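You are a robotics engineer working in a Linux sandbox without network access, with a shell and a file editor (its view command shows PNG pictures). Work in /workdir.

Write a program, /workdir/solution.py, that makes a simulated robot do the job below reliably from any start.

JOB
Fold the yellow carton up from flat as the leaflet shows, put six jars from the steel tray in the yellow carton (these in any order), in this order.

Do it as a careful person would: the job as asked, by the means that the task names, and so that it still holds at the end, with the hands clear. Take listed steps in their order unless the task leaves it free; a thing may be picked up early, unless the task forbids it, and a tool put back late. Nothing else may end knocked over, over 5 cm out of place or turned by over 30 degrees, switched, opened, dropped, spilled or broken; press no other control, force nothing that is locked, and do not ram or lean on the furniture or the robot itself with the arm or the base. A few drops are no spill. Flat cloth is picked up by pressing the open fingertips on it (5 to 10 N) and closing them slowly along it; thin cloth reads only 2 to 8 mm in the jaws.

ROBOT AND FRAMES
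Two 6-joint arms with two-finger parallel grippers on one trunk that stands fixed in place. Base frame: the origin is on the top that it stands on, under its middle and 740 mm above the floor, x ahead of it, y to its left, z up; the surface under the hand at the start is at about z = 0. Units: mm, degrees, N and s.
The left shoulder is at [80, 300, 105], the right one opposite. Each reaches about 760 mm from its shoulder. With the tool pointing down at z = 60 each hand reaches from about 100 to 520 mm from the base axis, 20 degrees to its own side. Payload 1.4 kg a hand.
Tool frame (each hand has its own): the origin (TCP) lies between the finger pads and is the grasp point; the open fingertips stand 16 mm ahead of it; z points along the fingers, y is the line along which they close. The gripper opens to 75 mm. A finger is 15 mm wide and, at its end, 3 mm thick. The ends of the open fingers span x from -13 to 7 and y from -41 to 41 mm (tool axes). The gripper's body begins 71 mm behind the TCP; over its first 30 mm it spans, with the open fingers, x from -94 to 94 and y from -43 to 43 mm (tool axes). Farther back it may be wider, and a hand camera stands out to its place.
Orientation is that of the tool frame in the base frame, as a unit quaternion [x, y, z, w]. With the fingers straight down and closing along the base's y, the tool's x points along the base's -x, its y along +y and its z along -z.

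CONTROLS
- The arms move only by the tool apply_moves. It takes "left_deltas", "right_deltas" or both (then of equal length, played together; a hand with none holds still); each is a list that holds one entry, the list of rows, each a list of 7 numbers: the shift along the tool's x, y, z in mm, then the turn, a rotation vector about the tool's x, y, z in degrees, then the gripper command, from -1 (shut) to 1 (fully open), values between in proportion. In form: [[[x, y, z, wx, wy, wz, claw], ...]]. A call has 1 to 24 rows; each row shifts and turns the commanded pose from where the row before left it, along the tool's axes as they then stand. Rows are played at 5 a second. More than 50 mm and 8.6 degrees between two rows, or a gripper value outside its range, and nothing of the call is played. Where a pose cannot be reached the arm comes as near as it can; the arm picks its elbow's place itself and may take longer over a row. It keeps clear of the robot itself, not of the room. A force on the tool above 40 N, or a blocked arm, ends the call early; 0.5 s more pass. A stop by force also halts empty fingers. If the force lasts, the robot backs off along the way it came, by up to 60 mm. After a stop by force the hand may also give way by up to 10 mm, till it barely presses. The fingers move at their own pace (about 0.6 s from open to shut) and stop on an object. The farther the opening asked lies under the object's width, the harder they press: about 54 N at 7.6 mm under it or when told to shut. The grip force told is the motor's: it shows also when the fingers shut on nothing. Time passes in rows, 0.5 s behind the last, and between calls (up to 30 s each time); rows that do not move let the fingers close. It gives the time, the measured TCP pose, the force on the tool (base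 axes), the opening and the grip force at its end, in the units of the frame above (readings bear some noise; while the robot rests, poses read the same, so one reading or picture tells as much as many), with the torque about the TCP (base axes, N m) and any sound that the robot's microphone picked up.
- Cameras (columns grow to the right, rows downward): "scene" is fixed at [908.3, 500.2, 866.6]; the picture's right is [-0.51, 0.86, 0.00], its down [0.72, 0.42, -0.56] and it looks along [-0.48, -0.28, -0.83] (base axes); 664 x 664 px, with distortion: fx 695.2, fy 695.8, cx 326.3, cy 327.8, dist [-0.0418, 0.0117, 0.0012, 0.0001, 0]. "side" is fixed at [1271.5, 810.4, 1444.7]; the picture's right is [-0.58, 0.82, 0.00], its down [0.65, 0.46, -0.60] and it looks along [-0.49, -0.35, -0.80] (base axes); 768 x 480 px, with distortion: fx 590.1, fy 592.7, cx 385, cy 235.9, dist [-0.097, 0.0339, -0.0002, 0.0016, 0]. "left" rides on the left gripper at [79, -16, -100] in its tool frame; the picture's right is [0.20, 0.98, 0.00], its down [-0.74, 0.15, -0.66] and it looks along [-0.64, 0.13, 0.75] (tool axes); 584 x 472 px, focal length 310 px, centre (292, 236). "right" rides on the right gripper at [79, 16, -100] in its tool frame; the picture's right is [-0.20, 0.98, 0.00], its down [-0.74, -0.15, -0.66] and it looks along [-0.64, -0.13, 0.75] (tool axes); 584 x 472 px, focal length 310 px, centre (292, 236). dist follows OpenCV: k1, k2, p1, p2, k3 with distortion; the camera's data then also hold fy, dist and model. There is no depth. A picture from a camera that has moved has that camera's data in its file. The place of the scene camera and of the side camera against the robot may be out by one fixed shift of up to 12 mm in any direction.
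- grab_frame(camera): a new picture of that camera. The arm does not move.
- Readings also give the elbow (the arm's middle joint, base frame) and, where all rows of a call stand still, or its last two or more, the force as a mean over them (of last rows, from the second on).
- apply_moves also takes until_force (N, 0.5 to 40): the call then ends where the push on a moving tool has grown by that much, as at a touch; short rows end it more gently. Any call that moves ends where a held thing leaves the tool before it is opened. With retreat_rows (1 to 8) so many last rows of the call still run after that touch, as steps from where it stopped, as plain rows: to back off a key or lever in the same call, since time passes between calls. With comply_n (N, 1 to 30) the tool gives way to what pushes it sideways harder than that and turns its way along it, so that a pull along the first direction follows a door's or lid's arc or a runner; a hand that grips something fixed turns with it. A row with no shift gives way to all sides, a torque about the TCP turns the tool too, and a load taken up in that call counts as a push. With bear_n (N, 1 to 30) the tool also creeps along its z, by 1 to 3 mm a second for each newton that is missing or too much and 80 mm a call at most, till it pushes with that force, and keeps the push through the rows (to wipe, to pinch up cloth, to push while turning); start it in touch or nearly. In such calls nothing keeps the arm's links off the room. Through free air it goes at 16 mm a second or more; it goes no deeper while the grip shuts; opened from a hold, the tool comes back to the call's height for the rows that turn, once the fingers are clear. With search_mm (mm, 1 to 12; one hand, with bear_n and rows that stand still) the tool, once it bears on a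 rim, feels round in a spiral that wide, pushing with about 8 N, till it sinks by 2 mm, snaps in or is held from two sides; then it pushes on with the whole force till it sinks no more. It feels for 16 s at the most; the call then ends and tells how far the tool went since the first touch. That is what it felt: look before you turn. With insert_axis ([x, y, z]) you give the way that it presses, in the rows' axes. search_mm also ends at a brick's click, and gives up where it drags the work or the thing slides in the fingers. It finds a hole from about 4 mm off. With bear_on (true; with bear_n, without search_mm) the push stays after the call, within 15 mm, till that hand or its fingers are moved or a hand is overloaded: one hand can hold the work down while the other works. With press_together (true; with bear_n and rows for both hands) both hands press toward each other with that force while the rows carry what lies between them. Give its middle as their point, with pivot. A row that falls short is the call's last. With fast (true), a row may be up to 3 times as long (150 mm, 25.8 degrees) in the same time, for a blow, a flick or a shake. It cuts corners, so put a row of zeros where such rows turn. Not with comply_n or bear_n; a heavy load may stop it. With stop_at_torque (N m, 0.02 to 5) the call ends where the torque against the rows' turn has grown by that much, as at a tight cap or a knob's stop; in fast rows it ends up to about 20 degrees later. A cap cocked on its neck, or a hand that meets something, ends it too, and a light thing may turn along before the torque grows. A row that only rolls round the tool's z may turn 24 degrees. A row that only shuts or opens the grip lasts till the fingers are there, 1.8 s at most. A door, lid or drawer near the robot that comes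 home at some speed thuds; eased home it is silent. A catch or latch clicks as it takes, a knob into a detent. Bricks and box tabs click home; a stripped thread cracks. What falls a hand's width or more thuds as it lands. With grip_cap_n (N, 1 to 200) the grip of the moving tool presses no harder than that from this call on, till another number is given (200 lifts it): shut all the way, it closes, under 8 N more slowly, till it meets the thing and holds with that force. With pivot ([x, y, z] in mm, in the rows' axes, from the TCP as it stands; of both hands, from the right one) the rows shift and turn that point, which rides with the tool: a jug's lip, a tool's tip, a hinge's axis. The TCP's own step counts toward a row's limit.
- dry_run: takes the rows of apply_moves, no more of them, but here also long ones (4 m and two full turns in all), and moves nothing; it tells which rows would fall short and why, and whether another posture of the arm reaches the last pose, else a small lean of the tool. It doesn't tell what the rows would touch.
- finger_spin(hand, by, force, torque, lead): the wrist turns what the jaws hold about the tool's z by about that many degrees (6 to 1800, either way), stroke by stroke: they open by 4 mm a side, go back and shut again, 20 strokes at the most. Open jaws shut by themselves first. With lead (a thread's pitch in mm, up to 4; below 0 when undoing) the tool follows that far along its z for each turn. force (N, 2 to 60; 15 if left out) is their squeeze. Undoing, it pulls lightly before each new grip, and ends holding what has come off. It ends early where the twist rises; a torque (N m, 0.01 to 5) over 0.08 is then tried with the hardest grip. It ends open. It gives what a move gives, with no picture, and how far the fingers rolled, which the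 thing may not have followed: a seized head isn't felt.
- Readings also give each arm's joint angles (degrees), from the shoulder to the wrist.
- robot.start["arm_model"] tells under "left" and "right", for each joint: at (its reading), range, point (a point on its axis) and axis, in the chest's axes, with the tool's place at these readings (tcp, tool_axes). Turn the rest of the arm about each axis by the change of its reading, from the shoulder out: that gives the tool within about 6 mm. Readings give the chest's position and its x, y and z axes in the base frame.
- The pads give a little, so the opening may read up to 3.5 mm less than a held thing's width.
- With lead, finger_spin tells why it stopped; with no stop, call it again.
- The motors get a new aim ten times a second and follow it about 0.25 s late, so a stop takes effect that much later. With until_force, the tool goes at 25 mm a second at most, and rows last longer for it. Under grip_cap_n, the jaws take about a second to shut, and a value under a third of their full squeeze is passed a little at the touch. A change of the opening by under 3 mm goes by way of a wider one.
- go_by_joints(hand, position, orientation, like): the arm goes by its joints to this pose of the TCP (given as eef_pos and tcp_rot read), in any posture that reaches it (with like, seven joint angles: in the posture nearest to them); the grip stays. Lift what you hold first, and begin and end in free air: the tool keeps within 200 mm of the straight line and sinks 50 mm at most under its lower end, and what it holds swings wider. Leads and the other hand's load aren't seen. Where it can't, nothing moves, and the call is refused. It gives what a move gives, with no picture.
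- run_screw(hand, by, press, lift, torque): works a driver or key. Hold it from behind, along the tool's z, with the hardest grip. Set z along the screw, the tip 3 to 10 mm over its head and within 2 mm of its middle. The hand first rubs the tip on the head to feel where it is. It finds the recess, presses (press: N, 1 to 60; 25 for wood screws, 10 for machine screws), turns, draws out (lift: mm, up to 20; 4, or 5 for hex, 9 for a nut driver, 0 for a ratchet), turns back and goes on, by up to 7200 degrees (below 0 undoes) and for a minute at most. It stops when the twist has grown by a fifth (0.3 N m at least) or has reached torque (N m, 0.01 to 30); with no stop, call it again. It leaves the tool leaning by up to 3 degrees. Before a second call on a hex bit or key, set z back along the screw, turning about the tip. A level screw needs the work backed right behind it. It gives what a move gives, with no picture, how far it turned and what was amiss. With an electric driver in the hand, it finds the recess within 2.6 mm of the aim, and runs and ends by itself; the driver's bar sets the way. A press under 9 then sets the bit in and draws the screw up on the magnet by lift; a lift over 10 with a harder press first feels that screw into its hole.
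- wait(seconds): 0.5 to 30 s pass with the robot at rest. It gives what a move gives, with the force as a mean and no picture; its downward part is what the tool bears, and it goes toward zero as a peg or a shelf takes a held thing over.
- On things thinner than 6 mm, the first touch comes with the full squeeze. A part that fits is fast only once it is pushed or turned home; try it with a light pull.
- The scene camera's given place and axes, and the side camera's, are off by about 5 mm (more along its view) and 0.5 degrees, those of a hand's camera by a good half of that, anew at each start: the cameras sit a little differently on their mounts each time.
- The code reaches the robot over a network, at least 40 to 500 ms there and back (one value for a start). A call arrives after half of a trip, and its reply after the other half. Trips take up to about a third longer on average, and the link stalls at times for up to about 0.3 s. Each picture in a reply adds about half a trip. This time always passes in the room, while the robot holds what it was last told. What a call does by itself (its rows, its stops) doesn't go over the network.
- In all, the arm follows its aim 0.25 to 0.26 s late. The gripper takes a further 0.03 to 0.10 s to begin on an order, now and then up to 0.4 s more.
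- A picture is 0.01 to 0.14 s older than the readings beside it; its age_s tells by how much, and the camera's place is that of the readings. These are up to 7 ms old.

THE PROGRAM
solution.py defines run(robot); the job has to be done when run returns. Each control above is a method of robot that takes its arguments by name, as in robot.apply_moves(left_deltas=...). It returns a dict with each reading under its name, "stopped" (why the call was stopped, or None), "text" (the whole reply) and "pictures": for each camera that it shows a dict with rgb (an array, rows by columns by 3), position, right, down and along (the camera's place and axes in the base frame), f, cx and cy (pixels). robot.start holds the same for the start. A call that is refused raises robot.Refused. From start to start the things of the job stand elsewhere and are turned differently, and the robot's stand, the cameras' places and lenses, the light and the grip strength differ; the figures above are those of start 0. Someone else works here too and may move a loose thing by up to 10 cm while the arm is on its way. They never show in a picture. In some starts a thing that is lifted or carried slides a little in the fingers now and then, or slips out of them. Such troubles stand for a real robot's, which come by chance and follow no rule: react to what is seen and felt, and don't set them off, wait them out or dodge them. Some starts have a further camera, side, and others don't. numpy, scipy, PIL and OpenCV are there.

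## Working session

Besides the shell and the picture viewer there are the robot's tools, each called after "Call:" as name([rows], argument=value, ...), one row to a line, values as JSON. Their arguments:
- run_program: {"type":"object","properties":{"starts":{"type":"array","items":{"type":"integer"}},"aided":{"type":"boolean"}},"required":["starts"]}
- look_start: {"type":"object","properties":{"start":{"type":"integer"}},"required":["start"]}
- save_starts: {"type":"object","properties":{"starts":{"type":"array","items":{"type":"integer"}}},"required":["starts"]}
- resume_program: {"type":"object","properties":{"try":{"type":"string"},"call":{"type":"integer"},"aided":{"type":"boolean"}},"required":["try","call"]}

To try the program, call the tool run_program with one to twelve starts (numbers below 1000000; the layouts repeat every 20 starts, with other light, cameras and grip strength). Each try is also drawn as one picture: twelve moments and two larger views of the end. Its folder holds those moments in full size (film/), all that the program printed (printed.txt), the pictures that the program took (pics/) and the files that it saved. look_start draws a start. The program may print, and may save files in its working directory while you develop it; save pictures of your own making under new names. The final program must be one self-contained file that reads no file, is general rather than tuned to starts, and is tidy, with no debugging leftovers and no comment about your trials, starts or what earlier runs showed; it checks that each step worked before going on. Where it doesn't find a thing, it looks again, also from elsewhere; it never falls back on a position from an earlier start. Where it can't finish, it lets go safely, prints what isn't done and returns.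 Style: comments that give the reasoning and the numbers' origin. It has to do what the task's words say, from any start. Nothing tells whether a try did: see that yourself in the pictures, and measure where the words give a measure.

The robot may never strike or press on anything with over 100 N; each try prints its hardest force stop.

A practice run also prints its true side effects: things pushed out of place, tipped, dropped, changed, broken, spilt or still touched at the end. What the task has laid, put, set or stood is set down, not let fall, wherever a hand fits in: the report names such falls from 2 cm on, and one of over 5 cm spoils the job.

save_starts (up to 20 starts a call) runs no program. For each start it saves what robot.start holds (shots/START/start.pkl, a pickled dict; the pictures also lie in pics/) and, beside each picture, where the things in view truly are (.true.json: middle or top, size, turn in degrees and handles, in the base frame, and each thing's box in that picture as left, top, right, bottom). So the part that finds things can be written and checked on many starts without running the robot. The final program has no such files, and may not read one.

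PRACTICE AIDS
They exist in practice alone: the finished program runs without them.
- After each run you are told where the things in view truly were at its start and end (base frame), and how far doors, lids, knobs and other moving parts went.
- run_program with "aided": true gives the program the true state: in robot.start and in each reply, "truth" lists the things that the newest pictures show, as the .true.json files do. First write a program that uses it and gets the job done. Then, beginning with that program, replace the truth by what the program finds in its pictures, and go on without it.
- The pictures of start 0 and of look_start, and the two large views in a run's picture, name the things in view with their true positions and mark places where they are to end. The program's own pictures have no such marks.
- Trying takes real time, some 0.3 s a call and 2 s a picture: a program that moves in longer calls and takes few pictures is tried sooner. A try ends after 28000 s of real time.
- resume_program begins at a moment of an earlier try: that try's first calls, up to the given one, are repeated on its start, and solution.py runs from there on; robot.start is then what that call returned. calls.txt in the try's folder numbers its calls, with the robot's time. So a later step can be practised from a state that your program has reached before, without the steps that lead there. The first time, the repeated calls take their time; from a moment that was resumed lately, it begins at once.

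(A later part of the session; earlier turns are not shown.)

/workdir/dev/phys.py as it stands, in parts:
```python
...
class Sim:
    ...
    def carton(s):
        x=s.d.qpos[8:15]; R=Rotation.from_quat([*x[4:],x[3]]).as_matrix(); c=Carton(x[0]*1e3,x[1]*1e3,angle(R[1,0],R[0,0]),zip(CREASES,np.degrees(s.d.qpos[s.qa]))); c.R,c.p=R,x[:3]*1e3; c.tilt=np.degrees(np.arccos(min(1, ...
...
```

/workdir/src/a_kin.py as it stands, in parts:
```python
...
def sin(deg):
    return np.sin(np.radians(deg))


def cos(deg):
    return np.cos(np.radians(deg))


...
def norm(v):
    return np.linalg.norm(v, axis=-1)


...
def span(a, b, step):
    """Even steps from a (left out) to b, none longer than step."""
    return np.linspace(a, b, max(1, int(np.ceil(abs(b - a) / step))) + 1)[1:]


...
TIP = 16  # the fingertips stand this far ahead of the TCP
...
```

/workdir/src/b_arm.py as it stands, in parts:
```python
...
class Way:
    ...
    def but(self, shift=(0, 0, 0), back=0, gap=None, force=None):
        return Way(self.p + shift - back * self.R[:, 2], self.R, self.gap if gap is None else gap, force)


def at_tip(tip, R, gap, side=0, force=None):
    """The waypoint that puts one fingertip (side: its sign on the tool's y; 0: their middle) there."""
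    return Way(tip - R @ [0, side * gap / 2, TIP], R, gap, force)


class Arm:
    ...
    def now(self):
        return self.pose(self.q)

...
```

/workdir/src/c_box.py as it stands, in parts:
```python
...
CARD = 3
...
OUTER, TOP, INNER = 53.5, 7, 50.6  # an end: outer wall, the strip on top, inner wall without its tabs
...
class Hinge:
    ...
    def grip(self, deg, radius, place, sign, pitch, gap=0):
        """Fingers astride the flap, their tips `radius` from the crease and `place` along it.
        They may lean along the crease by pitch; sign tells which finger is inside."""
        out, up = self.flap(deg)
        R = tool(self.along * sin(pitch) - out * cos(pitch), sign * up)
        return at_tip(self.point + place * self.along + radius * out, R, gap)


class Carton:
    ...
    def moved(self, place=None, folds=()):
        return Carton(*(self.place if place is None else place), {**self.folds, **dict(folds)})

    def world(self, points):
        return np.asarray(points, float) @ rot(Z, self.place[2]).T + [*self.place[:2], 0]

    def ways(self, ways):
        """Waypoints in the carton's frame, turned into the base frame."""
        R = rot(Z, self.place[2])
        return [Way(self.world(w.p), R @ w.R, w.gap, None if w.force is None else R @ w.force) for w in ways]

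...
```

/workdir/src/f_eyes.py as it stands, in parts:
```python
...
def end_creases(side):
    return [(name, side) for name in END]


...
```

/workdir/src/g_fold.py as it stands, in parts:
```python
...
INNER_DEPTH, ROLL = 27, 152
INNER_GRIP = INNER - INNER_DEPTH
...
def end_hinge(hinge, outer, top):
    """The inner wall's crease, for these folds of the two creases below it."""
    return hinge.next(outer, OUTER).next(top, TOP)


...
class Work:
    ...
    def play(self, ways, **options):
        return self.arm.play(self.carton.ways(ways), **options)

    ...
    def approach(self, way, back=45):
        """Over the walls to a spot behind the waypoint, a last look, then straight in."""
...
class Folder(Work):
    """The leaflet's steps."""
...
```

```bash
cd /workdir; cat src/h_jars.py; cat dev/hook.py
```

```text
# ---------------------------------------------------------------- the jars

GRIP_HEIGHT = 84  # over a jar's foot: on its lid and neck, so that it hangs upright
SLOTS = np.array([[u, v, 0] for u in (-78, 0, 78) for v in (-42, 42)], float)  # even room to walls and neighbours
EASY_REACH = 635  # further from the arm's axis, the hand lies so flat that its camera meets the carton's wall
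JAR_HULL = np.array([[JAR_RADIUS * cos(a), JAR_RADIUS * sin(a), z - GRIP_HEIGHT] for a in range(0, 360, 45) for z in (0, 50)])
TRAY_RIM = np.vstack([np.linspace(a, b, 8) for a, b in zip(TRAY_CORNERS, np.roll(TRAY_CORNERS, 1, 0))])


def radius(points):
    return norm(points[..., :2] - BASE[:2])


def bearing(point):
    return angle(point[1] - BASE[1], point[0] - BASE[0])


def jar_way(spot, foot, heading, tilt, gap=0):
    """The grip on an upright jar whose foot is that high; the fingers lean out by tilt, toward heading."""
    out = rot(Z, heading) @ X
    return Way([*spot[:2], foot + GRIP_HEIGHT], tool(out * sin(tilt) - Z * cos(tilt), np.cross(Z, out)), gap)


def tray_stance(tips, sign):
    """Poses that put the shut tips there, leaning out no more than the reach asks, the camera to one side."""
    out = unit((tips - BASE) * [1, 1, 0])
    tilt = np.clip((radius(tips) - 430) * 0.225, 8, 62)[..., None]
    z, y = out * sin(tilt) - Z * cos(tilt), sign * (out * cos(tilt) + Z * sin(tilt))
    return tips - TIP * z, np.stack([np.cross(y, z), y, z], -1)


class Packer(Work):
    """Puts the jars in the finished carton."""

    def pack(self):
        self.until(lambda: self.loading_rating(self.carton.place[None])[0][0] < 500,
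                   lambda: self.carry(self.loading_rating), 4, "the carton is not set down where it can be filled")
        self.take_stock(tray=True)
        home = self.eyes.tray
        try:
            self.until(lambda: len(self.packed()) == 6, self.next_jar, 16, "not all six jars are in the carton")
        finally:
            self.until(lambda: apart(self.eyes.tray, home, 80) < 28, lambda: self.return_tray(home), 6,
                       "the tray is not back in its place")

    def loading_rating(self, places):
        """Wholly on the table, clear of the arm's foot, and short of where the tray will be drawn to."""
        reaches = radius(self.eyes.jars) if len(self.eyes.jars) else np.array([EASY_REACH])
        limit = max(385, reaches.min() - max(0, reaches.max() - EASY_REACH) - 100)
        corners = placed(self.carton.panels()["floor",][0], places)
        faults = [2 * (corners[..., 1].max(1) - self.eyes.edge + 8), radius(corners).max(1) - limit,
                  225 - radius(placed(SLOTS, places)).min(1), 0.5 * (40 - self.table().room(self.carton.rim(), places))]
        return (np.maximum(faults, 0) ** 2).sum(0), np.zeros(len(places), int)

    def inside(self, place, half):
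        """Which of the jars stand within that rectangle."""
        return Block(place, half).distance(np.c_[self.eyes.jars, np.zeros(len(self.eyes.jars))]) < -10

    def packed(self):
        return self.eyes.jars[self.inside(self.carton.place, (HALF_U, HALF_V))]

    def waiting(self):
        return self.eyes.jars[~self.inside(self.carton.place, (HALF_U, HALF_V))]

    def take_stock(self, tray=False):
        """Finds the carton and all the jars, and the tray if asked; the arm steps aside while a jar is missing."""
        eyes = self.eyes
        eyes.look(self.carton)
        for joints in ASIDE:
            if len(eyes.jars) < 6:
                eyes.go(joints)
                eyes.look(self.carton)
        if tray:
            eyes.tray = find_tray(eyes.view, eyes.tray[:2], eyes.tray[2] + np.arange(-36, 37, 2), 110, self.waiting())

    def next_jar(self):
        waiting = self.waiting()
        if not len(waiting):
            self.take_stock()
            raise Trouble("a jar is not to be seen")
        on_tray = self.eyes.jars[self.inside(self.eyes.tray, TRAY)]
        if len(on_tray) and radius(on_tray).max() > EASY_REACH + 15:
            self.draw_tray(on_tray)
        else:
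            self.move_jar(waiting[radius(waiting).argmin()])

    # ------------------------------------------------------------ the tray, whose far jars are out of reach

    def slide_tray(self, price):
        """One straight push of a fingertip on the tray's rim, from inside or from outside."""
        arm, eyes = self.arm, self.eyes
        fixed = Table(eyes.edge, eyes.table(False).blocks[:2] + self.carton.walls() + [TURRET])
        everything = eyes.table(False).plus(self.carton.walls())
        rim = [(np.array([u, side * TRAY[1], 4]), side * Y) for side in SIDES for u in (-115, -65, -43, -20, 0, 20, 43, 65, 115)]
        rim += [(np.array([side * TRAY[0], v, 4]), side * X) for side in SIDES for v in (-70, -22, 0, 22, 70)]
        spots = [(spot - 6 * out, out) for spot, out in rim] + [(spot - 2 * out, -out) for spot, out in rim]  # it slopes

        def stances(tips):
            options = []
            for sign in SIDES:
                p, R = tray_stance(tips, sign)
                room = np.minimum(3 * ease(arm, p, R)[1], fixed.hand_room(p, R))
                room[0] = min(room[0], everything.hand_room(p[0], R[0]), everything.clearance(tips[0]))
                options.append((sign, np.minimum(room, fixed.clearance(tips) - 8)))
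            return max(options, key=lambda option: (np.append(option[1] < 7, True).argmax(), option[1].min()))

        def blocked(track, tips, inward):
            if radius(tips[0]) > 715:
                return np.ones(len(track), bool)
            rims = placed(TRAY_RIM, track)
            room = np.minimum(fixed.clearance(rims).min(1), eyes.edge + 30 - rims[..., 1].max(1))
            return (room < min(15, room[0] - 3)) | (stances(np.vstack([tips[0] - RUN_UP * inward, tips[1:]]))[1] < 7)

        start, inward, end, place = plan_shove(eyes.tray, spots, 90, blocked, price)
        sign = stances(np.linspace(start - RUN_UP * inward, end, 8))[0]

        def check():
            seen = find_tray(eyes.masked(eyes.snap()), eyes.tray[:2], eyes.tray[2] + np.arange(-24, 25, 3), 110, self.waiting())
            if apart(seen, eyes.tray, 80) > 25:
                self.take_stock(tray=True)
                raise Trouble("the tray has been moved")

        # Inside, the tip bears on the tray's floor, so that it cannot ride up over the rim.
        down = 5 if inward[:2] @ (start[:2] - eyes.tray[:2]) > 0 else 0
        self.shove(start, inward, end, lambda tip: Way(*tray_stance(tip, sign), 0), down, 1.5 + 0.6 * len(self.waiting()), check)
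        eyes.tray = place
        self.take_stock(tray=True)

    def draw_tray(self, jars):
        tray = self.eyes.tray
        own = np.c_[jars - tray[:2], np.zeros(len(jars))] @ rot(Z, tray[2])
        self.slide_tray(lambda track: 10 * np.maximum(0, radius(placed(own, track)).max(1) - EASY_REACH + 10) +
                        3 * abs(wrap(track[:, 2] - tray[2])))

    def return_tray(self, home):
        self.take_stock(tray=True)
        if apart(self.eyes.tray, home, 80) >= 28:
            self.slide_tray(lambda track: 10 * apart(track, home, 80))

    # ------------------------------------------------------------ one jar

    def room(self, table, ways, loaded=False):
        """The least room (mm, or 3 for each degree to a joint's limit) along these waypoints."""
        p, R = np.array([way.p for way in ways]), np.array([way.R for way in ways])
        half = max(ways[0].gap, 53) / 2 + 4
        fingers = np.array([(x, side * half, z, 4) for side in SIDES for x, z in ((4, 12), (-6, 12), (4, -20), (-30, -20))])
        room = min(3 * ease(self.arm, p, R)[1].min(), table.hand_room(p, R, np.vstack([BALLS, fingers])).min())
        return min(room, table.clearance(p[:, None] + JAR_HULL).min()) if loaded else room

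    def passage(self, table, tilt, jar, heading, slot, final):
        """The way from just over the jar's place to over its slot, as low as the things between allow; and its room."""
        options = []
        lifted = jar - 14 * unit(jar - BASE[:2])
        for foot in (76, 124):
            for climb in (0.25, 0.45, 0.7):
                ways = [jar_way(lifted + (slot - lifted) * share, 32 + (foot - 32) * min(1, share / climb),
                                heading + (final - heading) * share, tilt) for share in np.linspace(0, 1, 13)]
                options.append((min(15, self.room(table, ways, True)), ways))
        return max(options, key=lambda option: option[0])

    def plan_jar(self, jar):
        """The grip for a jar, the way to a free slot, and the pose that sets it down there."""
        table = self.eyes.table(but=jar).plus(self.carton.walls() + [TURRET])
        foot = JAR_TOP - 100 if Block(self.eyes.tray, TRAY).distance(np.r_[jar, 0]) < 0 else 0
        slots = [slot[:2] for slot in self.carton.world(SLOTS) if np.all(norm(self.packed() - slot[:2]) > 58)]
        best = 0, None
        for tilt in range(15, 61, 5):
            grips = [(jar_way(jar, foot, bearing(jar) + turn, tilt, 75), bearing(jar) + turn) for turn in (0, -15, 15, -30, 30)]
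            rooms = [min(12, self.room(table, [grip.but(back=back) for back in (0, 35, 70)] + [grip.but(15 * Z)])) for grip, _ in grips]
            (grip, heading), grip_room = grips[np.argmax(rooms)], max(rooms)
            # Near slots are filled first, with the near jars, which allow the most upright hand.
            for slot in sorted(slots, key=radius) * bool(grip_room > best[0]):
                sets = [(jar_way(slot, CARD, bearing(slot) + turn, tilt, 66), bearing(slot) + turn)
                        for turn in (0, -10, 10, -20, 20, -35, 35, -50, 50)]
                rooms = [min(10, self.room(table, [way, way.but(40 * Z), way.but(20 * Z, back=50)])) for way, _ in sets]
                down, final = sets[np.argmax(rooms)]
                if max(rooms) > best[0]:
                    room, ways = self.passage(table, tilt, jar, heading, slot, final)
                    if min(room, grip_room, max(rooms)) > best[0]:
                        best = min(room, grip_room, max(rooms)), (grip, ways, down)
                if best[0] >= 8:
                    return best[1]
        if best[1] is None:
            raise Trouble("a jar is out of reach")
        return best[1]

    def move_jar(self, jar):
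        arm, eyes = self.arm, self.eyes
        grip, passage, down = self.plan_jar(jar)
        above = arm.eased(grip.but(20 * Z, back=70))
        arm.play(arm.route(above, 130))
        lids = find_lids(eyes.snap(), JAR_TOP, jar - 20, jar + 20)
        if not np.any(norm(lids - jar) < 6):
            self.take_stock(tray=True)
            raise Trouble("a jar has been moved")
        near = grip.but(back=35)
        arm.play(arm.glide(above, near))
        sag = np.clip(arm.aim.p - arm.now.p, -12, 12)  # the soft arm rests off its aim
        arm.play(arm.line(near, grip.but(sag), 12) + [grip.but(sag)] + [grip.but(sag, gap=0)] * 3)
        if 44 < arm.gap < 60 and arm.play([grip.but(sag + 14 * Z, gap=0)] + [way.but(sag * Z) for way in passage]) and arm.gap > 44:
            sag = np.clip(arm.aim.p - arm.now.p, -12, 12)
            seated = down.but(sag, gap=0)
            arm.play(arm.line(passage[-1].but(sag), seated.but(12 * Z), 20) + [seated.but(4 * Z), seated.but(force=-4 * Z)])
            here = arm.now.but(gap=66)
            arm.play([here] * 3 + arm.glide(here, arm.eased(here.but(25 * Z, back=55)), 15), insist=True)
        else:
            arm.withdraw()
        self.take_stock()




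# ======== dev hooks
import pickle, os, time, traceback, sys
np.set_printoptions(precision=1, suppress=True, linewidth=200)
T0=time.time(); LOG=None; H={}; cv2.setNumThreads(1)
def log(*a):
    global LOG
    if LOG is None: LOG=open('log.txt','a')
    print(*a,file=LOG,flush=True)
NAMES={'front wall':('wall',1),'back wall':('wall',-1)}
for _n,_u in (('left',1),('right',-1)):
    NAMES.update({f'{_n} front ear':('ear',_u,1),f'{_n} back ear':('ear',_u,-1),f'{_n} outer wall':('outer',_u),f'{_n} wall top':('top',_u),f'{_n} inner wall':('inner',_u)})
def short(k): return k[0][0]+''.join('+' if x>0 else '-' for x in k[1:])
def fstr(f): return ' '.join(f'{short(k)}{f[k]:.0f}' for k in CREASES if k in f and abs(f[k])>2.5)
def ii(v): return str(np.round(v).astype(int).tolist()).replace(' ','')
def truth_of(things):
    T={t['name'].replace('yellow carton','').strip():t for t in things or []}
    if '' not in T: return None
    return np.array([*T['']['centre'][:2],wrap(T['']['yaw']-180.)]),{NAMES[k]:t['now'] for k,t in T.items() if k in NAMES},T['']['centre'][2],T['']['tilt']
def tstr(t): return f"| {ii(t[0])}"+(f' z{t[2]:.0f}' if t[2]>2.5 else '')+(f' T{t[3]}' if t[3] else '')+' '+fstr(t[1]) if t else ''
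def dump(name,o):
    with open(name,'ab') as fh: pickle.dump(o,fh)
def estate():
    e=H.get('eyes'); d={k:v for k,v in vars(e).items() if k not in('arm','view','carton')} if e else {}
    if e and hasattr(e,'carton'): d['carton']=(e.carton.place,e.carton.folds)
    return d
class Spy:
    def __init__(s,r): s.r=r; s.start=r.start; s.n=0; s.last=r.start; s.Refused=getattr(r,'Refused',ZeroDivisionError); s.prev=None
    def __getattr__(s,name):
        def f(**k):
            a=H['arm']; st=dict(n=s.n,aim_q=s.prev,zero=a.zero,shift=a.shift,eyes=estate(),locked=set(getattr(H.get('folder'),'locked',())),home=getattr(H.get('packer'),'home',None))
            dump('state.pkl',st)
            o=getattr(s.r,name)(**k); s.n+=1; s.last=o
            if name=='grab_frame':
                if 'pictures' in o:
                    p=dict(o['pictures'][k['camera']]); p['rgb']=cv2.imencode('.jpg',p['rgb'][:,:,::-1],[1,97,cv2.IMWRITE_JPEG_SAMPLING_FACTOR,cv2.IMWRITE_JPEG_SAMPLING_FACTOR_444])[1]
                    dump('shots.pkl',dict(st,cam=k['camera'],n=s.n,pic=p,q=a.q,gap=a.gap,truth=o.get('truth')))
            else:
                c=a.clicks; a.read(o); a.clicks=c; s.prev=(a.aim_q,a.aim_gap) if not o['stopped'] else (a.q,a.aim_gap)
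                fr=[x for x in traceback.extract_stack()[:-1] if x.name not in('play','wait','f','<module>','<lambda>','g')]
                extra=[l[:110] for l in o['text'].split('\n') if l and not l.startswith(('left_','right_','chest','clock','left joints allow','right joints allow'))]
                if H.get('end') and o.get('truth'): log(s.n,section(a,o),*[x[-60:] for x in extra if 'so far' not in x]); return o
                log(s.n,f"{o['clock']:.0f}s",fr[-1].name,ii(a.now.p),'e'+ii(a.now.p-a.aim.p),'f'+ii(a.force),f'g{a.gap}',tstr(truth_of(o.get('truth'))),*extra)
            return o
        return f
def section(a,o):
    t=truth_of(o['truth']); side=H['end']; old=H.setdefault('tf',{}); old.update(t[1]); c=Carton(*(t[0]+H['off']),{**dict.fromkeys(CREASES,0.),**old})
    for k in end_creases(side): c.folds[k]=float(old.get(k,0))
    Rz=rot(Z,c.place[2]); loc=lambda p:(p-[*c.place[:2],0])@Rz; h=c.hinge(('outer',side)); inn=c.hinge(('inner',side)); out,up=inn.flap(c.folds['inner',side])
    w=a.now; ax=-(Rz.T@w.R[:,2]); lean=angle(ax[2],ax@h.out); sg=np.sign((Rz.T@w.R[:,1])@h.flap(lean)[1])
    tips=[loc(w.p+w.R@[0,f*sg*a.gap/2,TIP])-[0,0,t[2]-1.5] for f in(-1,1)]
    p0=H.setdefault('p0',c.place.copy()); e=Rz.T@(w.p-a.aim.p)
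    S=' '.join(f"{n}(r{(p-inn.point)@out:.0f} n{-(p-inn.point)@up:.0f})" for n,p in zip('AB',tips))
    return f"o{c.folds['outer',side]:.0f} t{c.folds['top',side]:.0f} i{c.folds['inner',side]:.0f} L{lean:.0f} g{a.gap:.0f}/{o['left_grasp_force']:.0f} {S} Ax{-(tips[0]-h.point)@h.out:.0f} z{tips[0][2]:.0f} e[{-e@h.out:.0f},{e[2]:.0f}] in{-(Rz.T@np.r_[(c.place-p0)[:2],0])@h.out:.0f}"+(f' T{t[3]}' if t[3] else '')
def wrapm(cls,name,after=None,before=None):
    f=getattr(cls,name)
    def g(self,*a,**k):
        if before: before(self,*a)
        t=time.process_time()
        try: r=f(self,*a,**k)
        except Trouble as e:
            if not getattr(e,'seen',0): log('  TROUBLE',name,e); e.seen=1
            raise
        if after: after(self,r,time.process_time()-t,*a)
        return r
    setattr(cls,name,g)
def _match(e,r,dt,guess,creases=()):
    c,sh=r; o=H['spy'].last; t=truth_of(o.get('truth')); d=''
    if t:
        off=c.place-t[0]; off[2]=wrap(off[2]); off=off-H.get('off',0)
        d='err'+ii(off)+' '+' '.join(f'{short(k)}:{c.folds[k]-v:.0f}' for k,v in t[1].items() if abs(c.folds[k]-v)>5)
        J=np.array([x['centre'][:2] for x in o['truth'] if x['name']=='jar'])
        if 'packer' in H and len(J) and len(e.jars): d+=' jars '+' '.join(ii(j)+ii(j-J[norm(J-j).argmin()]-H.get('off',np.zeros(3))[:2]) for j in e.jars)+str([(x['centre'],x['tilt']) for x in o['truth'] if x['name']=='jar' and x['tilt']>3] or '')
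    log(f'  {H["spy"].n} see',ii(c.place),fstr(c.folds) if creases else '',f'sh{sh:.2f} j{len(e.jars)} moved{ii(c.place-guess.place)} {dt:.1f}s',d)
def _survey(e,r,dt):
    t=truth_of(H['spy'].last.get('truth')) or truth_of(H['spy'].start.get('truth'))
    if t: H['off']=e.off=(e.carton.place-t[0])*[1,1,0]
    log('SURVEY',e.carton.place,'off',H.get('off'),'zero',e.arm.zero,e.arm.shift,e.errors,'edge',round(e.edge),'leaf',e.leaflet,'tray',e.tray,len(e.jars),f'{dt:.1f}s')
wrapm(Eyes,'match',_match); wrapm(Eyes,'survey',_survey)
for _c,_ns in ((Folder,'raise_wall fold_ear lift_end lock_end'),(Work,'push carry'),(Packer,'draw_tray return_tray move_jar')):
    for _n in _ns.split(): wrapm(_c,_n,before=lambda s,*a,_n=_n: log('>>',_n,*[short(x) if isinstance(x,tuple) else ii(x) if isinstance(x,np.ndarray) and x.ndim==1 else '' for x in a],f'@{H["spy"].n} cpu{time.process_time():.0f}'))
wrapm(Work,'bring',lambda s,r,dt,*a: log('  style',r,'cost',a[0](s.carton.place[None])[0].round()))
wrapm(Packer,'take_stock',lambda s,r,dt,*a: log('  tray',ii(s.eyes.tray),'packed',len(s.packed())))
wrapm(Packer,'plan_jar',lambda s,r,dt,*a: log('  plan tilt',round(np.degrees(np.arccos(-r[0].R[2,2]))),'slot',ii(r[2].p),'top',round(r[1][-1].p[2]),f'{dt:.1f}s'))
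wrapm(Work,'shove',before=lambda s,*a: log('  shove',ii(a[0]),ii(a[2])))
def load_all(name):
    L=[]
    with open(name,'rb') as fh:
        try:
            while 1: L.append(pickle.load(fh))
        except EOFError: return L
def run(robot):
    spy=H['spy']=Spy(robot); arm=H['arm']=Arm(spy); eyes=H['eyes']=Eyes(arm); spy.prev=(arm.aim_q,arm.aim_gap)
    try:
        folder=H['folder']=Folder(arm,eyes)
        if spy.start['clock']>0:
            RESUME=H['resume']=min(RESUMES,key=lambda r:abs(spy.start['clock']-[float(l.split()[1]) for l in open(f'/workdir/runs/{r[0]}/calls.txt') if l.split()[0]==str(r[1])][0]))
            h=[h for h in load_all(f'/workdir/runs/{RESUME[0]}/state.pkl') if h['n']==RESUME[1]][0]
            spy.n=h['n']; spy.prev=(arm.aim_q,arm.aim_gap)=h['aim_q']; arm.zero,arm.shift=h['zero'],h['shift']; vars(eyes).update(h['eyes']); eyes.carton=Carton(*eyes.carton[0],eyes.carton[1])
            folder.locked=h['locked']|globals().get('LOCKED',set()); H['off']=getattr(eyes,'off',np.zeros(3)); log('resumed',RESUME,ii(arm.now.p-arm.aim.p))
            globals().get('first',lambda *a:0)(arm,eyes,folder)
        else: eyes.survey()
        folder.fold(); log('FOLDED')
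        H['packer']=Packer(arm,eyes); H['packer'].pack(); log('DONE')
    except Exception as e:
        log('FAIL',[(x.name,x.lineno) for x in traceback.extract_tb(e.__traceback__)[1:] if x.name not in('g','<lambda>')],repr(e))
    log('real',round(time.time()-T0),'cpu',round(time.process_time()))
```

```bash
cd /workdir; cp /tmp/x24.py dev/x.py; for e in "(50,52,10)" "(52,55,25)" "(37,8,45)" "(50,30,5)" "(52,32,72)"; do echo == $e; END=$e NOISE=2 X=dev/x.py BAD=3 python3 dev/lock.py 0:24; done
```

```text
== (50,52,10)
ok 7/24 bad 0 2 3 4 6 7 9 10 11 14 16 17 18 20 21 22 23 force [10. 12. 17.] tries [ 0 24] 34s
0 o49 t56 i12 g3 r34 | o27 t91 i28 g3 r34 | o23 t80 i25 g3 r42 | o43 t49 i8 g60 r1 | o26 t59 i10 g14 r-10 | o26 t65 i-2 g5 r-8
2 o47 t50 i9 g3 r30 | o24 t91 i30 g3 r30 | o36 t60 i16 g3 r10 | o42 t48 i10 g60 r-1 | o14 t61 i15 g14 r-8 | o13 t78 i1 g3 r-6
3 o46 t50 i9 g3 r29 | o23 t93 i30 g3 r29 | o28 t66 i19 g3 r16 | o42 t48 i9 g60 r-3 | o15 t66 i10 g15 r-9 | o20 t69 i-1 g8 r-8
== (52,55,25)
ok 7/24 bad 0 2 3 4 6 9 10 11 14 15 16 17 18 19 20 21 22 force [12. 15. 17.] tries [ 0 24] 36s
0 o52 t58 i27 g3 r34 | o28 t79 i41 g3 r34 | o25 t70 i38 g3 r44 | o45 t52 i23 g60 r11 | o30 t61 i15 g15 r-9 | o38 t50 i3 g7 r-11
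2 o50 t53 i24 g3 r30 | o25 t80 i40 g3 r29 | o18 t63 i33 g3 r28 | o41 t49 i22 g60 r5 | o20 t66 i14 g16 r-8 | o27 t62 i4 g9 r-10
3 o48 t54 i24 g3 r30 | o22 t82 i42 g3 r30 | o18 t66 i35 g3 r32 | o43 t50 i22 g60 r5 | o23 t64 i13 g16 r-9 | o32 t58 i5 g11 r-11
== (37,8,45)
ok 0/24 bad 0 1 2 3 4 5 6 7 8 9 10 11 12 13 14 15 16 17 18 19 20 21 22 23 force [6. 8. 9.] tries [ 0 24] 31s
0 o35 t10 i49 g3 r33 | o24 t23 i98 g3 r33 | o30 t13 i69 g3 r20 | o35 t8 i52 g60 r8 | o11 t10 i58 g14 r-1 | o10 t14 i66 g3 r1
1 o35 t7 i43 g3 r26 | o60 t20 i71 g3 r26 | o11 t21 i83 g3 r45 | o35 t8 i46 g60 r4 | o8 t11 i56 g14 r0 | o7 t15 i65 g3 r1
2 o32 t8 i44 g3 r32 | o22 t23 i100 g3 r32 | o28 t13 i71 g3 r19 | o34 t8 i52 g60 r6 | o6 t10 i61 g14 r0 | o5 t13 i71 g3 r1
== (50,30,5)
ok 13/24 bad 0 2 3 6 9 10 11 12 17 20 22 force [11. 14. 21.] tries [ 0 24] 38s
0 o48 t31 i5 g3 r33 | o35 t90 i23 g3 r33 | o23 t81 i24 g3 r42 | o46 t46 i6 g60 r-1 | o26 t57 i11 g14 r-9 | o24 t69 i-1 g3 r-7
2 o46 t32 i6 g3 r31 | o27 t95 i24 g3 r31 | o38 t62 i13 g3 r9 | o44 t48 i6 g60 r-3 | o13 t65 i11 g14 r-8 | o13 t79 i-3 g3 r-6
3 o49 t28 i3 g3 r26 | o31 t96 i20 g3 r26 | o31 t70 i13 g3 r14 | o44 t47 i4 g60 r-5 | o14 t66 i9 g14 r-8 | o19 t72 i-1 g7 r-8
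== (52,32,72)
ok 0/24 bad 0 1 2 3 4 5 6 7 8 9 10 11 12 13 14 15 16 17 18 19 20 21 22 23 force [10.  19.4 33. ] tries [ 0 24] 35s
0 o51 t31 i70 g3 r27 | o30 t36 i80 g3 r27 | o30 t29 i70 g3 r35 | o50 t31 i71 g60 r36 | o37 t32 i53 g15 r-4 | o31 t70 i5 g3 r-6
1 o51 t31 i70 g3 r29 | o90 t25 i38 g3 r29 | o35 t39 i89 g-0 r50 | o42 t31 i73 g60 r34 | o58 t38 i64 g37 r22 | o24 t23 i68 g3 r14
2 o50 t30 i69 g3 r27 | o27 t37 i82 g3 r27 | o19 t27 i67 g3 r27 | o46 t30 i68 g60 r29 | o25 t28 i64 g14 r-1 | o21 t63 i20 g3 r-3
```

```bash
cd /workdir; cat > dev/x.py <<'EOF'
INNER_DEPTH=24; INNER_GRIP=INNER-INNER_DEPTH
PRESS = np.array([
    (0, 1, 62, ROLL, 3, -1, 6, 1, 0), (2, 1, 64, 142, 18, -1, 4, 1, 0), (4, 0.6, 72, 115, 32, -1, 4.5, 1, 0),
    (3, 0.3, 92, 106, 32, -1, 5, 0.5, 0), (4, 0.3, 94, 82, 32, -1, 5, 0.5, 0), (3, 0.3, 92, 82, 0, -1, 5, 0.5, 0),
    (5, 0.3, 90, 116, 0, 1, 4.5, 0.5, 3), (7, 0.3, 90, 116, 60, 1, 4.5, 0.5, 3), (3, 0.3, 104, 94, 60, 1, 5, 0.5, 3),
    (4, 0.3, 128, 92, 42, 1, 6, 0, 2), (3, 0.3, 145, 94, 35, 1, 7, 0, 9), (3, 0.3, 152, 96, 32, 1, 5, 0, 17), (4, 0.3, 180, 88, 8, 1, 0, 0, 17)])
BIAS=eval(os.environ.get('BIAS','[-3.5,14.4,9,-21,5.5,3,100,6]'))
def press_way(hinge, sign, pitch, roll, lean, gap, finger, down, inward, slide):
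    top = np.clip(roll - 12, 0, 92)
    inner = end_hinge(hinge, 90, top)
    out, up = inner.flap(roll - top)
    R = hinge.grip(lean, 0, 0, sign, pitch).R
    tip = inner.point + (INNER_GRIP + slide) * out - up * CARD / 2
    return at_tip(tip, R, gap, finger * sign, -down * Z - inward * hinge.out)
def end_flap(carton, side):
    hinge = carton.hinge(("outer", side))
    rest = np.array([carton.folds[crease] for crease in end_creases(side)])
    worked = np.clip(np.maximum(rest, 0) / 0.6 + 13, rest + 1, np.maximum(92, rest + 1))
    folds = np.array([2 * rest - worked, worked, worked + [0, 100, 0]])
    def flap(deg):
        outer, top = (np.interp(deg, folds.sum(1), folds[:, k]) for k in (0, 1))
        return end_hinge(hinge, outer, top), deg - outer - top
    return flap
def roll_ways(carton, side, sign, pitch):
    hinge, flap = carton.hinge(("outer", side)), end_flap(carton, side)
    rest = min(ROLL, sum(carton.folds[crease] for crease in end_creases(side)))
    start = max(68, rest)
    R = hinge.grip(start, 0, 0, sign, pitch).R
    out, up = hinge.flap(start)
    def lifted(deg, spare=0):
        inner, fold = flap(deg)
        gap = CARD + INNER_DEPTH * sin(start - deg) / cos(start - deg)
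        return at_tip(inner.point + INNER * inner.flap(fold)[0] - INNER_DEPTH * out + up * (gap - CARD) / 2, R, gap + spare)
    taken = [lifted(rest, 30)] * 2 + [lifted(rest, 10)] + [lifted(deg) for deg in np.linspace(rest, start, 3)] + [lifted(start, -CARD)] * 2
    B=BIAS
    free=[inner.grip(fold, INNER_GRIP, 0, sign, pitch) for inner,fold in map(flap,span(start, ROLL, 6))]
    last=end_hinge(hinge,92,47).grip(13,INNER_GRIP,0,sign,pitch)
    free+=[last.but(p-last.p) for p in np.linspace(free[-1].p,last.p,int(norm(free[-1].p-last.p)/4)+1)[1:]]
    pinched = []
    for way in free:
        x=(hinge.point-way.p-TIP*way.R[:,2])@hinge.out
        down, inward, drag = (np.interp(x, a, y) for a, y in ((B[:2], (0, B[2])), (B[3:5], (0, B[5])), ((B[0], 30), (0, B[7]))))
        pinched.append(way.but(-drag * hinge.out, force=-down * Z - inward * hinge.out))
    rows = np.vstack([np.linspace(a[1:], b[1:], int(b[0]) + 1)[1:] for a, b in zip(PRESS, PRESS[1:])])
    pressed = [press_way(hinge, sign, pitch * share, *key) for share, *key in rows]
    for way, gap in zip(pressed[1:], rows[:, 3]):
        way.gap = gap
    return taken, pinched, pressed
def lock_end(self,inner):
    arm,side=self.arm,inner[1]; style=(-1,-10)
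    taken, pinched, pressed = roll_ways(self.carton, side, *style)
    arm.play(self.approach(taken[0], 30) + self.carton.ways(taken[1:]))
    self.play(pinched,insist=True)
    hinge=self.carton.hinge(('outer',side)); clicks=arm.clicks
    nominal=self.carton.world(end_hinge(hinge,90,50).grip(12,INNER_GRIP,0,*style).p)
    self.eyes.carton=self.carton.moved(self.carton.place+(arm.now.p-nominal)*[1,1,0])
    self.play(pressed[:21],insist=True)
    self.play(pressed[21:31],insist=True)
    self.play(pressed[31:],insist=True)
    seat=press_way(hinge,style[0],0.3*style[1],180,90,8,1,1,0,16); seat.gap=0
    self.play([seat]*3,insist=True)
Folder.lock_end=lock_end
EOF
for e in "(49,0,0)" "(50,52,10)" "(52,55,25)" "(37,8,45)" "(50,30,5)" "(52,32,72)"; do echo == $e; END=$e NOISE=2 X=dev/x.py BAD=3 python3 dev/lock.py 0:24; done
```

```text
== (49,0,0)
ok 24/24 bad force [12. 14. 16.] tries [ 0 24] 38s
== (50,52,10)
ok 17/24 bad 0 2 3 6 10 17 22 force [10.  18.7 27. ] tries [ 0 24] 39s
0 o49 t56 i12 g3 r34 | o46 t84 i20 g3 r34 | o39 t93 i29 g-0 r50 | o49 t52 i10 g60 r10 | o48 t49 i8 g16 r-16 | o75 t24 i-3 g6 r-18
2 o47 t50 i9 g3 r30 | o34 t91 i22 g3 r30 | o20 t83 i26 g3 r43 | o43 t48 i8 g60 r-1 | o15 t60 i13 g14 r-9 | o16 t76 i-2 g3 r-6
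3 o46 t50 i9 g3 r29 | o38 t90 i21 g3 r29 | o18 t83 i26 g3 r41 | o42 t48 i8 g60 r-2 | o17 t62 i10 g14 r-9 | o22 t68 i-1 g7 r-8
== (52,55,25)
ok 10/24 bad 0 2 3 4 6 9 10 14 15 16 17 19 20 22 force [11.5 18.4 28. ] tries [ 0 24] 38s
0 o52 t58 i27 g3 r34 | o35 t78 i35 g3 r34 | o33 t70 i38 g3 r47 | o47 t52 i23 g60 r11 | o26 t53 i24 g14 r-6 | o32 t71 i1 g3 r-6
2 o50 t53 i24 g3 r30 | o30 t81 i37 g3 r30 | o23 t71 i38 g3 r42 | o41 t49 i22 g60 r6 | o16 t61 i22 g14 r-7 | o18 t75 i-3 g4 r-7
3 o48 t54 i24 g3 r30 | o31 t81 i36 g3 r30 | o23 t73 i40 g3 r45 | o41 t49 i22 g60 r4 | o22 t65 i12 g16 r-9 | o32 t58 i3 g10 r-11
== (37,8,45)
ok 5/24 bad 0 1 2 3 4 5 8 9 10 11 13 14 15 17 18 19 21 22 23 force [ 9.5 11.  12. ] tries [ 0 24] 40s
0 o35 t10 i49 g3 r33 | o90 t13 i49 g3 r33 | o80 t23 i87 g-0 r34 | o79 t25 i93 g60 r35 | o90 t46 i125 g15 r40 | o90 t56 i123 g9 r40
1 o35 t7 i43 g3 r26 | o91 t15 i47 g3 r26 | o90 t24 i78 g-0 r27 | o90 t34 i81 g60 r29 | o89 t60 i113 g14 r42 | o90 t59 i120 g9 r42
2 o32 t8 i44 g3 r32 | o28 t24 i95 g3 r32 | o29 t14 i69 g3 r18 | o34 t8 i49 g60 r6 | o9 t11 i58 g14 r-1 | o8 t17 i64 g3 r1
== (50,30,5)
ok 23/24 bad 12 force [11.5 14.  16. ] tries [ 0 24] 37s
12 o22 t51 i15 g-0 r52 | o49 t34 i5 g-0 r-19 | o49 t34 i5 g-0 r-9 | o49 t34 i5 g60 r-15 | o49 t34 i5 g14 r-44 | o49 t34 i5 g-0 r-44
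== (52,32,72)
ok 0/24 bad 0 1 2 3 4 5 6 7 8 9 10 11 12 13 14 15 16 17 18 19 20 21 22 23 force [ 9.  20.4 32. ] tries [ 0 24] 41s
0 o51 t31 i70 g3 r27 | o31 t36 i80 g3 r27 | o30 t29 i70 g3 r35 | o50 t31 i71 g60 r36 | o41 t36 i41 g16 r-7 | o32 t57 i1 g4 r-8
1 o51 t31 i70 g3 r29 | o90 t26 i37 g3 r30 | o34 t40 i91 g-0 r50 | o42 t32 i75 g60 r36 | o27 t32 i75 g14 r17 | o27 t26 i66 g3 r13
2 o50 t30 i69 g3 r27 | o28 t37 i82 g3 r27 | o18 t27 i68 g3 r28 | o46 t30 i68 g60 r29 | o24 t28 i61 g14 r-2 | o21 t69 i9 g3 r-5
```

```bash
cd /workdir; cat src/a_kin.py; sed -n 1,215p src/e_see.py
```

```text
import itertools
import re

import cv2
import numpy as np
from scipy import ndimage, optimize, sparse
from scipy.sparse import csgraph
from scipy.spatial.transform import Rotation

X, Y, Z = np.eye(3)


class Trouble(Exception):
    """A step could not be done; the message says which."""


# ---------------------------------------------------------------- geometry

def sin(deg):
    return np.sin(np.radians(deg))


def cos(deg):
    return np.cos(np.radians(deg))


def angle(y, x):
    return np.degrees(np.arctan2(y, x))


def wrap(deg):
    return (deg + 180) % 360 - 180


def norm(v):
    return np.linalg.norm(v, axis=-1)


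def unit(v):
    v = np.asarray(v, float)
    return v / norm(v)[..., None]


def rot(axis, deg):
    """Rotation matrices about one axis, for one angle or an array of them."""
    x, y, z = unit(axis)
    k = np.array([[0, -z, y], [z, 0, -x], [-y, x, 0]])
    a = np.radians(np.asarray(deg, float))[..., None, None]
    return np.eye(3) + np.sin(a) * k + (1 - np.cos(a)) * (k @ k)


def rotvec(R):
    return np.degrees(Rotation.from_matrix(R).as_rotvec())


def from_rotvec(w):
    return Rotation.from_rotvec(np.radians(w)).as_matrix()


def tool(z, y):
    """The tool's axes for fingers that point along z and close along y."""
    z = unit(z)
    y = unit(y - z * np.dot(y, z))
    return np.column_stack([np.cross(y, z), y, z])


def span(a, b, step):
    """Even steps from a (left out) to b, none longer than step."""
    return np.linspace(a, b, max(1, int(np.ceil(abs(b - a) / step))) + 1)[1:]


# ---------------------------------------------------------------- kinematics
# Lengths and ranges of the left arm, as robot.start["arm_model"] gives them.
# Its third joint never moves and is left out here.

BASE = np.array([60., 300, 0])
UPPER_ARM, FOREARM, ELBOW_BEND = 264, np.hypot(245, 60), angle(60, 245)
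WRIST_TO_TCP = np.array([44, 0, 166.3])
Q_MIN = np.array([-148, -88, ELBOW_BEND + 12, -88, 2, -118.])  # elbow kept off the stretched pose
Q_MAX = np.array([173, 118, 175, 88, 178, 118.])
DOWN = np.diag([-1., 1, -1])
TIP = 16  # the fingertips stand this far ahead of the TCP
STIFFNESS = np.array([80, 80, 80, 20, 10, 10.])  # N m/rad, from the arm's give under a known force


def chain(q):
    """TCP place and axes, and each joint's point and axis."""
    r1 = rot(Z, -q[0])
    shoulder = BASE + r1 @ [20, 0, 105]
    elbow = shoulder + r1 @ rot(Y, q[1]) @ [0, 0, UPPER_ARM]
    fore = elbow + r1 @ rot(Y, q[1] + q[2] - 90) @ [245, 0, 60]
    r4 = r1 @ rot(Y, q[1] + q[2] + q[3] - 180)
    wrist = fore + r4 @ [0, 0, -74]
    r5 = r4 @ rot(X, q[4] - 90)
    R = r5 @ rot(Z, q[5]) @ DOWN
    points = np.array([BASE, shoulder, elbow, fore, wrist, wrist])
    axes = np.array([-Z, r1[:, 1], r1[:, 1], r1[:, 1], r4[:, 0], r5[:, 2]])
    return wrist + R @ WRIST_TO_TCP, R, points, axes


def forward(q):
    return chain(q)[:2]


def inverse(p, R):
    """Joint angles (elbow up) for one pose or arrays of poses; NaN out of reach."""
    x, y, z = np.moveaxis(p - R @ WRIST_TO_TCP - BASE, -1, 0)
    out = np.hypot(x, y)
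    # The tool's axes as seen along and across the arm's own plane.
    along = (x * R[..., 0, 2] + y * R[..., 1, 2]) / out
    across = (x[..., None] * R[..., 1, :] - y[..., None] * R[..., 0, :]) / out[..., None]
    pitch = angle(along, R[..., 2, 2]) % 360
    r, h = out - 20 - 74 * sin(pitch), z - 105 - 74 * cos(pitch)
    c = (r * r + h * h - UPPER_ARM ** 2 - FOREARM ** 2) / (2 * UPPER_ARM * FOREARM)
    bend = np.degrees(np.arccos(np.where(abs(c) <= 1, c, np.nan)))
    q2 = angle(r, h) - angle(FOREARM * sin(bend), UPPER_ARM + FOREARM * cos(bend))
    q3 = bend + ELBOW_BEND
    q5 = 90 + np.degrees(np.arcsin(np.clip(across[..., 2], -1, 1)))
    return np.stack([-angle(y, x), q2, q3, pitch - q2 - q3, q5, angle(-across[..., 0], across[..., 1])], -1)


def margin(q):
    """Degrees left to the nearest joint limit."""
    return np.nan_to_num(np.minimum(q - Q_MIN, Q_MAX - q).min(-1), nan=-99)


def give(q, force, at):
    """How far the soft joints must be led on for the arm to press with that force there."""
    _, _, points, axes = chain(q)
    return np.degrees((np.cross((at - points) / 1000, force) * axes).sum(1) / STIFFNESS)


# ---------------------------------------------------------------- pictures

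# What the open fingers and the gripper hide in the hand camera's picture (pixels).
FINGERS = np.array([(207, 160), (10, 320), (45, 472), (490, 472), (545, 405), (480, 305), (390, 192), (366, 188),
                    (334, 290), (334, 358), (282, 358), (278, 382), (186, 378), (224, 195)])
JAR_RADIUS, JAR_TOP = 26.5, 104  # with its lid, standing on the tray


class View:
    """A picture, freed of the lens's distortion, and its camera. arm_q: the arm's joints as read then."""

    def __init__(self, picture, arm_q):
        self.q, self.on_hand = arm_q, "dist" not in picture
        self.given = np.array(picture["position"], float), np.column_stack([picture[k] for k in ("right", "down", "along")])
        self.place, self.axes = self.given
        self.focal = np.array([picture["f"], picture.get("fy", picture["f"])])
        self.centre = np.array([picture["cx"], picture["cy"]])
        rgb = np.ascontiguousarray(picture["rgb"])
        if not self.on_hand:
            matrix = np.vstack([np.column_stack([np.diag(self.focal), self.centre]), Z])
            rgb = cv2.undistort(rgb, matrix, np.array(picture["dist"], float))
        self.rgb = cv2.GaussianBlur(rgb.astype(np.float32), (0, 0), 0.6)
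        r, g, b = np.moveaxis(self.rgb, 2, 0)
        bright = self.rgb.max(2) + 15
        # Ratios of colours hardly change in shadow. The card reads about 0.7, the table and floor 0.1 at most.
        self.yellow = np.clip(((np.minimum(r, 1.2 * g) - b) / bright - 0.38) / 0.2, -1, 1)
        self.red = (r - np.maximum(g, b)) / bright
        hue = (g - b) / (abs(r - np.minimum(g, b)) + 10)  # near 0 on the lids, 0.4 on orange
        self.lid = np.clip(np.minimum((self.red - 0.24) / 0.12, (0.27 - hue) / 0.1), -1, 1)
        self.light = np.log(r + g + b + 30)
        self.hidden = np.zeros(r.shape, np.uint8)
        if self.on_hand:
            cv2.fillPoly(self.hidden, [FINGERS], 1)

    def mount(self, arm, error):
        """Puts the camera where it truly is. error: shift (mm) and turn (degrees) in its own axes."""
        place, axes = self.given
        self.place, self.axes = place + axes @ error[:3], axes @ from_rotvec(error[3:])
        if self.on_hand:
            (p, R), true = forward(self.q), arm.pose(self.q)
            self.place, self.axes = true.p + true.R @ R.T @ (self.place - p), true.R @ R.T @ self.axes
        return self

    def pixels(self, points):
        local = (points - self.place) @ self.axes
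        return local[..., :2] / np.maximum(local[..., 2:], 1) * self.focal + self.centre

    def rays(self, pixels):
        flat = (pixels - self.centre) / self.focal
        return flat @ self.axes[:, :2].T + self.axes[:, 2]

    def ground(self, pixels, z=0):
        rays = self.rays(pixels)
        return self.place + rays * (z - self.place[2]) / rays[..., 2:]

    def sample(self, image, pixels):
        """The image's values at rows of pixels; NaN where they are hidden or out of the picture."""
        pixels = np.clip(pixels, -9, 9999).astype(np.float32)
        values = cv2.remap(image, pixels, None, cv2.INTER_LINEAR, borderMode=cv2.BORDER_REPLICATE)
        values[cv2.remap(self.hidden, pixels, None, cv2.INTER_NEAREST, borderValue=1) > 0] = np.nan
        return values

    def from_above(self, image, xs, ys, z=0):
        """The image laid out on the plane at height z: a row for each x, a column for each y."""
        points = np.stack(np.broadcast_arrays(xs[:, None], ys, z), -1)
        ahead = (points - self.place) @ self.axes[:, 2] > 20
        return np.where(ahead, self.sample(image, self.pixels(points)), np.nan)

    def hide_rod(self, a, b, radius):
        ends = np.round(self.pixels(np.array([a, b]))).astype(int).tolist()
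        depth = min((a - self.place) @ self.axes[:, 2], (b - self.place) @ self.axes[:, 2])
        if depth > 60:
            cv2.line(self.hidden, *ends, 1, int(2 * radius * self.focal[0] / depth) + 1)

    def hide(self, arm, jars=(), leaflet=None):
        """Marks what the arm and the jars may cover, and the leaflet, whose drawings are yellow too."""
        p, R, points, _ = chain(self.q + arm.zero)
        p, points = p + arm.shift, points + arm.shift
        self.hide_rod(BASE + 30 * Z, points[1], 52)
        if not self.on_hand:
            body = p + R @ [-44, 0, -85]
            for a, b, radius in zip(points[1:5], [*points[2:5], body], (48, 48, 58, 52)):
                self.hide_rod(a, b, radius)
            self.hide_rod(body, p + R @ [79, -16, -100], 22)
            for side in SIDES:
                self.hide_rod(p + R @ [-40, 45 * side, -70], p + R @ [-5, 38 * side, 8], 18)
            self.hide_rod(p + R @ [-40, -45, -70], p + R @ [-40, 45, -70], 36)
        for jar in jars:
            self.hide_rod(np.r_[jar, 20], np.r_[jar, JAR_TOP - 10], JAR_RADIUS + 7)
        if leaflet is not None and not self.on_hand:
            face = placed([[-215, 90, 10], [215, 90, 10], [215, -60, 270], [-215, -60, 270]], leaflet[None])[0]
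            cv2.fillPoly(self.hidden, [np.round(self.pixels(face)).astype(np.int32)], 1)
        return self


def settle(residuals, x, prior, sigma, scale):
    """Least squares that gives little weight to residuals far over scale, with a prior on each number."""
    r, step = residuals(x), np.zeros(len(x))
    J = np.column_stack([(residuals(x + 0.01 * way) - r) / 0.01 for way in np.eye(len(x))])
    for _ in range(6):
        weight = 0.15 / (scale ** 2 + (r + J @ step) ** 2)  # neighbouring points on an edge share their error
        step = -np.linalg.solve(J.T * weight @ J + np.diag(sigma ** -2.), J.T * weight @ r + (x - prior) / sigma ** 2)
    return x + step


def crossing(values, steps):
    """For each row, the step at which it best parts into positive before and negative after; else NaN."""
    k = np.minimum(np.cumsum(np.nan_to_num(values), 1).argmax(1), len(steps) - 2)
    before, after = values[np.arange(len(k)), k], values[np.arange(len(k)), k + 1]
    return np.where((before > 0) & (after < 0), steps[k] + (steps[1] - steps[0]) * before / (before - after + 1e-9), np.nan)


# ---------------------------------------------------------------- finding the carton

def faces(carton):
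    """The panels' corners (padded to five) and normals in the base frame."""
    corners, normals = zip(*carton.panels().values())
    corners = np.array([np.vstack([c, c[:5 - len(c)]]) for c in corners])
    return carton.world(corners), np.array(normals) @ rot(Z, carton.place[2]).T


def first_hit(view, pixels, corners, normals):
    """The depth at which each pixel's ray first meets the card; infinite where it passes by."""
    rays = view.rays(pixels)
    depth = np.einsum("pi,pi->p", corners[:, 0] - view.place, normals) / (rays @ normals.T + 1e-9)
    sides = np.cross(corners - view.place, np.roll(corners, -1, 1) - view.place)
    turns = np.einsum("ni,pki->npk", rays, sides)
    inside = (turns >= -1e-6).all(2) | (turns <= 1e-6).all(2)
    return np.where(inside & (depth > 0), depth, np.inf).min(1)


class Edges:
    """Points on the carton's visible edges, each matched to the place in a picture where that edge lies.
    Against the background that is where the yellow ends; card against card shows as a change of shade."""

    def __init__(self, view, carton, radius, shades=False):
        corners, normals = faces(carton)
        lengths = norm(np.roll(corners, -1, 1) - corners)
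        spots = np.array([(p, k, (i + 0.5) / n) for (p, k), length in np.ndenumerate(lengths)
                          for n in [int(length / 11 + 0.3)] for i in range(n)])
        self.view, self.panel, self.corner, self.share = view, spots[:, 0].astype(int), spots[:, 1].astype(int), spots[:, 2:]
        self.face = np.zeros((len(spots), 1))
        points = self.points(corners, normals)
        at = view.pixels(points)
        along = view.pixels(corners[self.panel, (self.corner + 1) % 5]) - at
        across = unit(along[:, ::-1] * [1, -1] + 1e-9)
        inward = view.pixels(corners.mean(1)[self.panel]) - at
        across *= -np.sign((across * inward).sum(1) + 1e-9)[:, None]
        depth = (points - view.place) @ view.axes[:, 2]
        seen = (depth > 40) & (first_hit(view, at, corners, normals) > depth - 5)
        free = [np.isinf(first_hit(view, at + far * across, corners, normals)) for far in (1.5, 3.5, radius)]
        outline = seen & np.all(free, 0)
        # Of the card's two faces, the one that stands farther out in the picture makes the outline.
        lean = ((view.pixels(points + normals[self.panel]) - at) * across).sum(1)
        self.face = (np.sign(lean) * outline * CARD / 2)[:, None]
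        at = view.pixels(self.points(corners, normals))
        steps = np.linspace(-radius, radius, int(min(4 * radius, 60)) + 1)
        lines = at[:, None] + steps[:, None] * across[:, None]
        yellow = view.sample(view.yellow, lines)
        offset = crossing(yellow, steps)
        outline &= np.isfinite(yellow[:, len(steps) // 2])
        self.good = outline & np.isfinite(offset)
        self.found, self.sought = self.good.sum(), outline.sum()
        self.weight = np.ones(len(at))
        if shades:
            slope = abs(np.gradient(view.sample(view.light, lines), steps, axis=1))
            k = np.nan_to_num(slope * np.exp(-(steps / radius) ** 2)).argmax(1)
            shaded = seen & ~np.any(free, 0) & (slope[np.arange(len(k)), k] > 0.08) & (yellow.min(1) > -0.5)
            offset[shaded], self.weight[shaded] = steps[k][shaded], 0.5
            self.good |= shaded
        self.across, self.target = across, at + np.nan_to_num(offset)[:, None] * across

    def points(self, corners, normals):
        a, b = corners[self.panel, self.corner], corners[self.panel, (self.corner + 1) % 5]
        return a + (b - a) * self.share + self.face * normals[self.panel]

    def residuals(self, corners, normals):
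        off = self.view.pixels(self.points(corners, normals)) - self.target
        return ((off * self.across).sum(1) * self.weight)[self.good]


SHRINK = 3  # the coarse search works on a picture this many times smaller


def silhouette(view, carton, shrink=1):
    image = np.zeros(np.array(view.hidden.shape) // shrink, np.uint8)
    for outline in (view.pixels(faces(carton)[0]) + 0.5) / shrink - 0.5:
        cv2.fillConvexPoly(image, np.round(outline * 16).astype(np.int32), 1, shift=4)
    return image


def coarse_place(view, carton, shift, turn):
    """The place within shift (mm) and turn (degrees) of the carton's at which it covers the most yellow."""
    evidence = view.yellow * (view.hidden == 0)
    evidence = cv2.resize(evidence, tuple(np.array(evidence.shape[::-1]) // SHRINK), interpolation=cv2.INTER_AREA)
    middle = view.pixels(carton.world([0, 0, 0]))
    pad = int(shift * view.focal[0] / norm(carton.world([0, 0, 0]) - view.place) / SHRINK) + 1
    evidence = np.pad(evidence, pad)
    best = []
    for yaw in carton.place[2] + np.arange(-turn, turn + 1, 6):
        image = silhouette(view, carton.moved([*carton.place[:2], yaw]), SHRINK)
        x, y, w, h = cv2.boundingRect(image)
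        scores = cv2.matchTemplate(evidence[y:y + h + 2 * pad, x:x + w + 2 * pad],
                                   image[y:y + h, x:x + w].astype(np.float32), cv2.TM_CCORR)
        # Where the arm hides much, many places score alike; then the nearest is meant.
        scores -= 0.3 * np.hypot(*(np.indices(scores.shape) - pad)) + 0.1 * abs(yaw - carton.place[2])
        _, score, _, at = cv2.minMaxLoc(scores)
        best.append((score, *view.ground(middle + (np.array(at) - pad) * SHRINK)[:2], yaw))
    return carton.moved(max(best)[1:])


def fit_carton(view, carton, loose=None, radii=(10, 5, 3)):
    """Refines the place, and the folds in loose (crease: how far off it may be), on the edges.
    Also gives the share of the outline that the picture confirms."""
    loose = loose or {}
```

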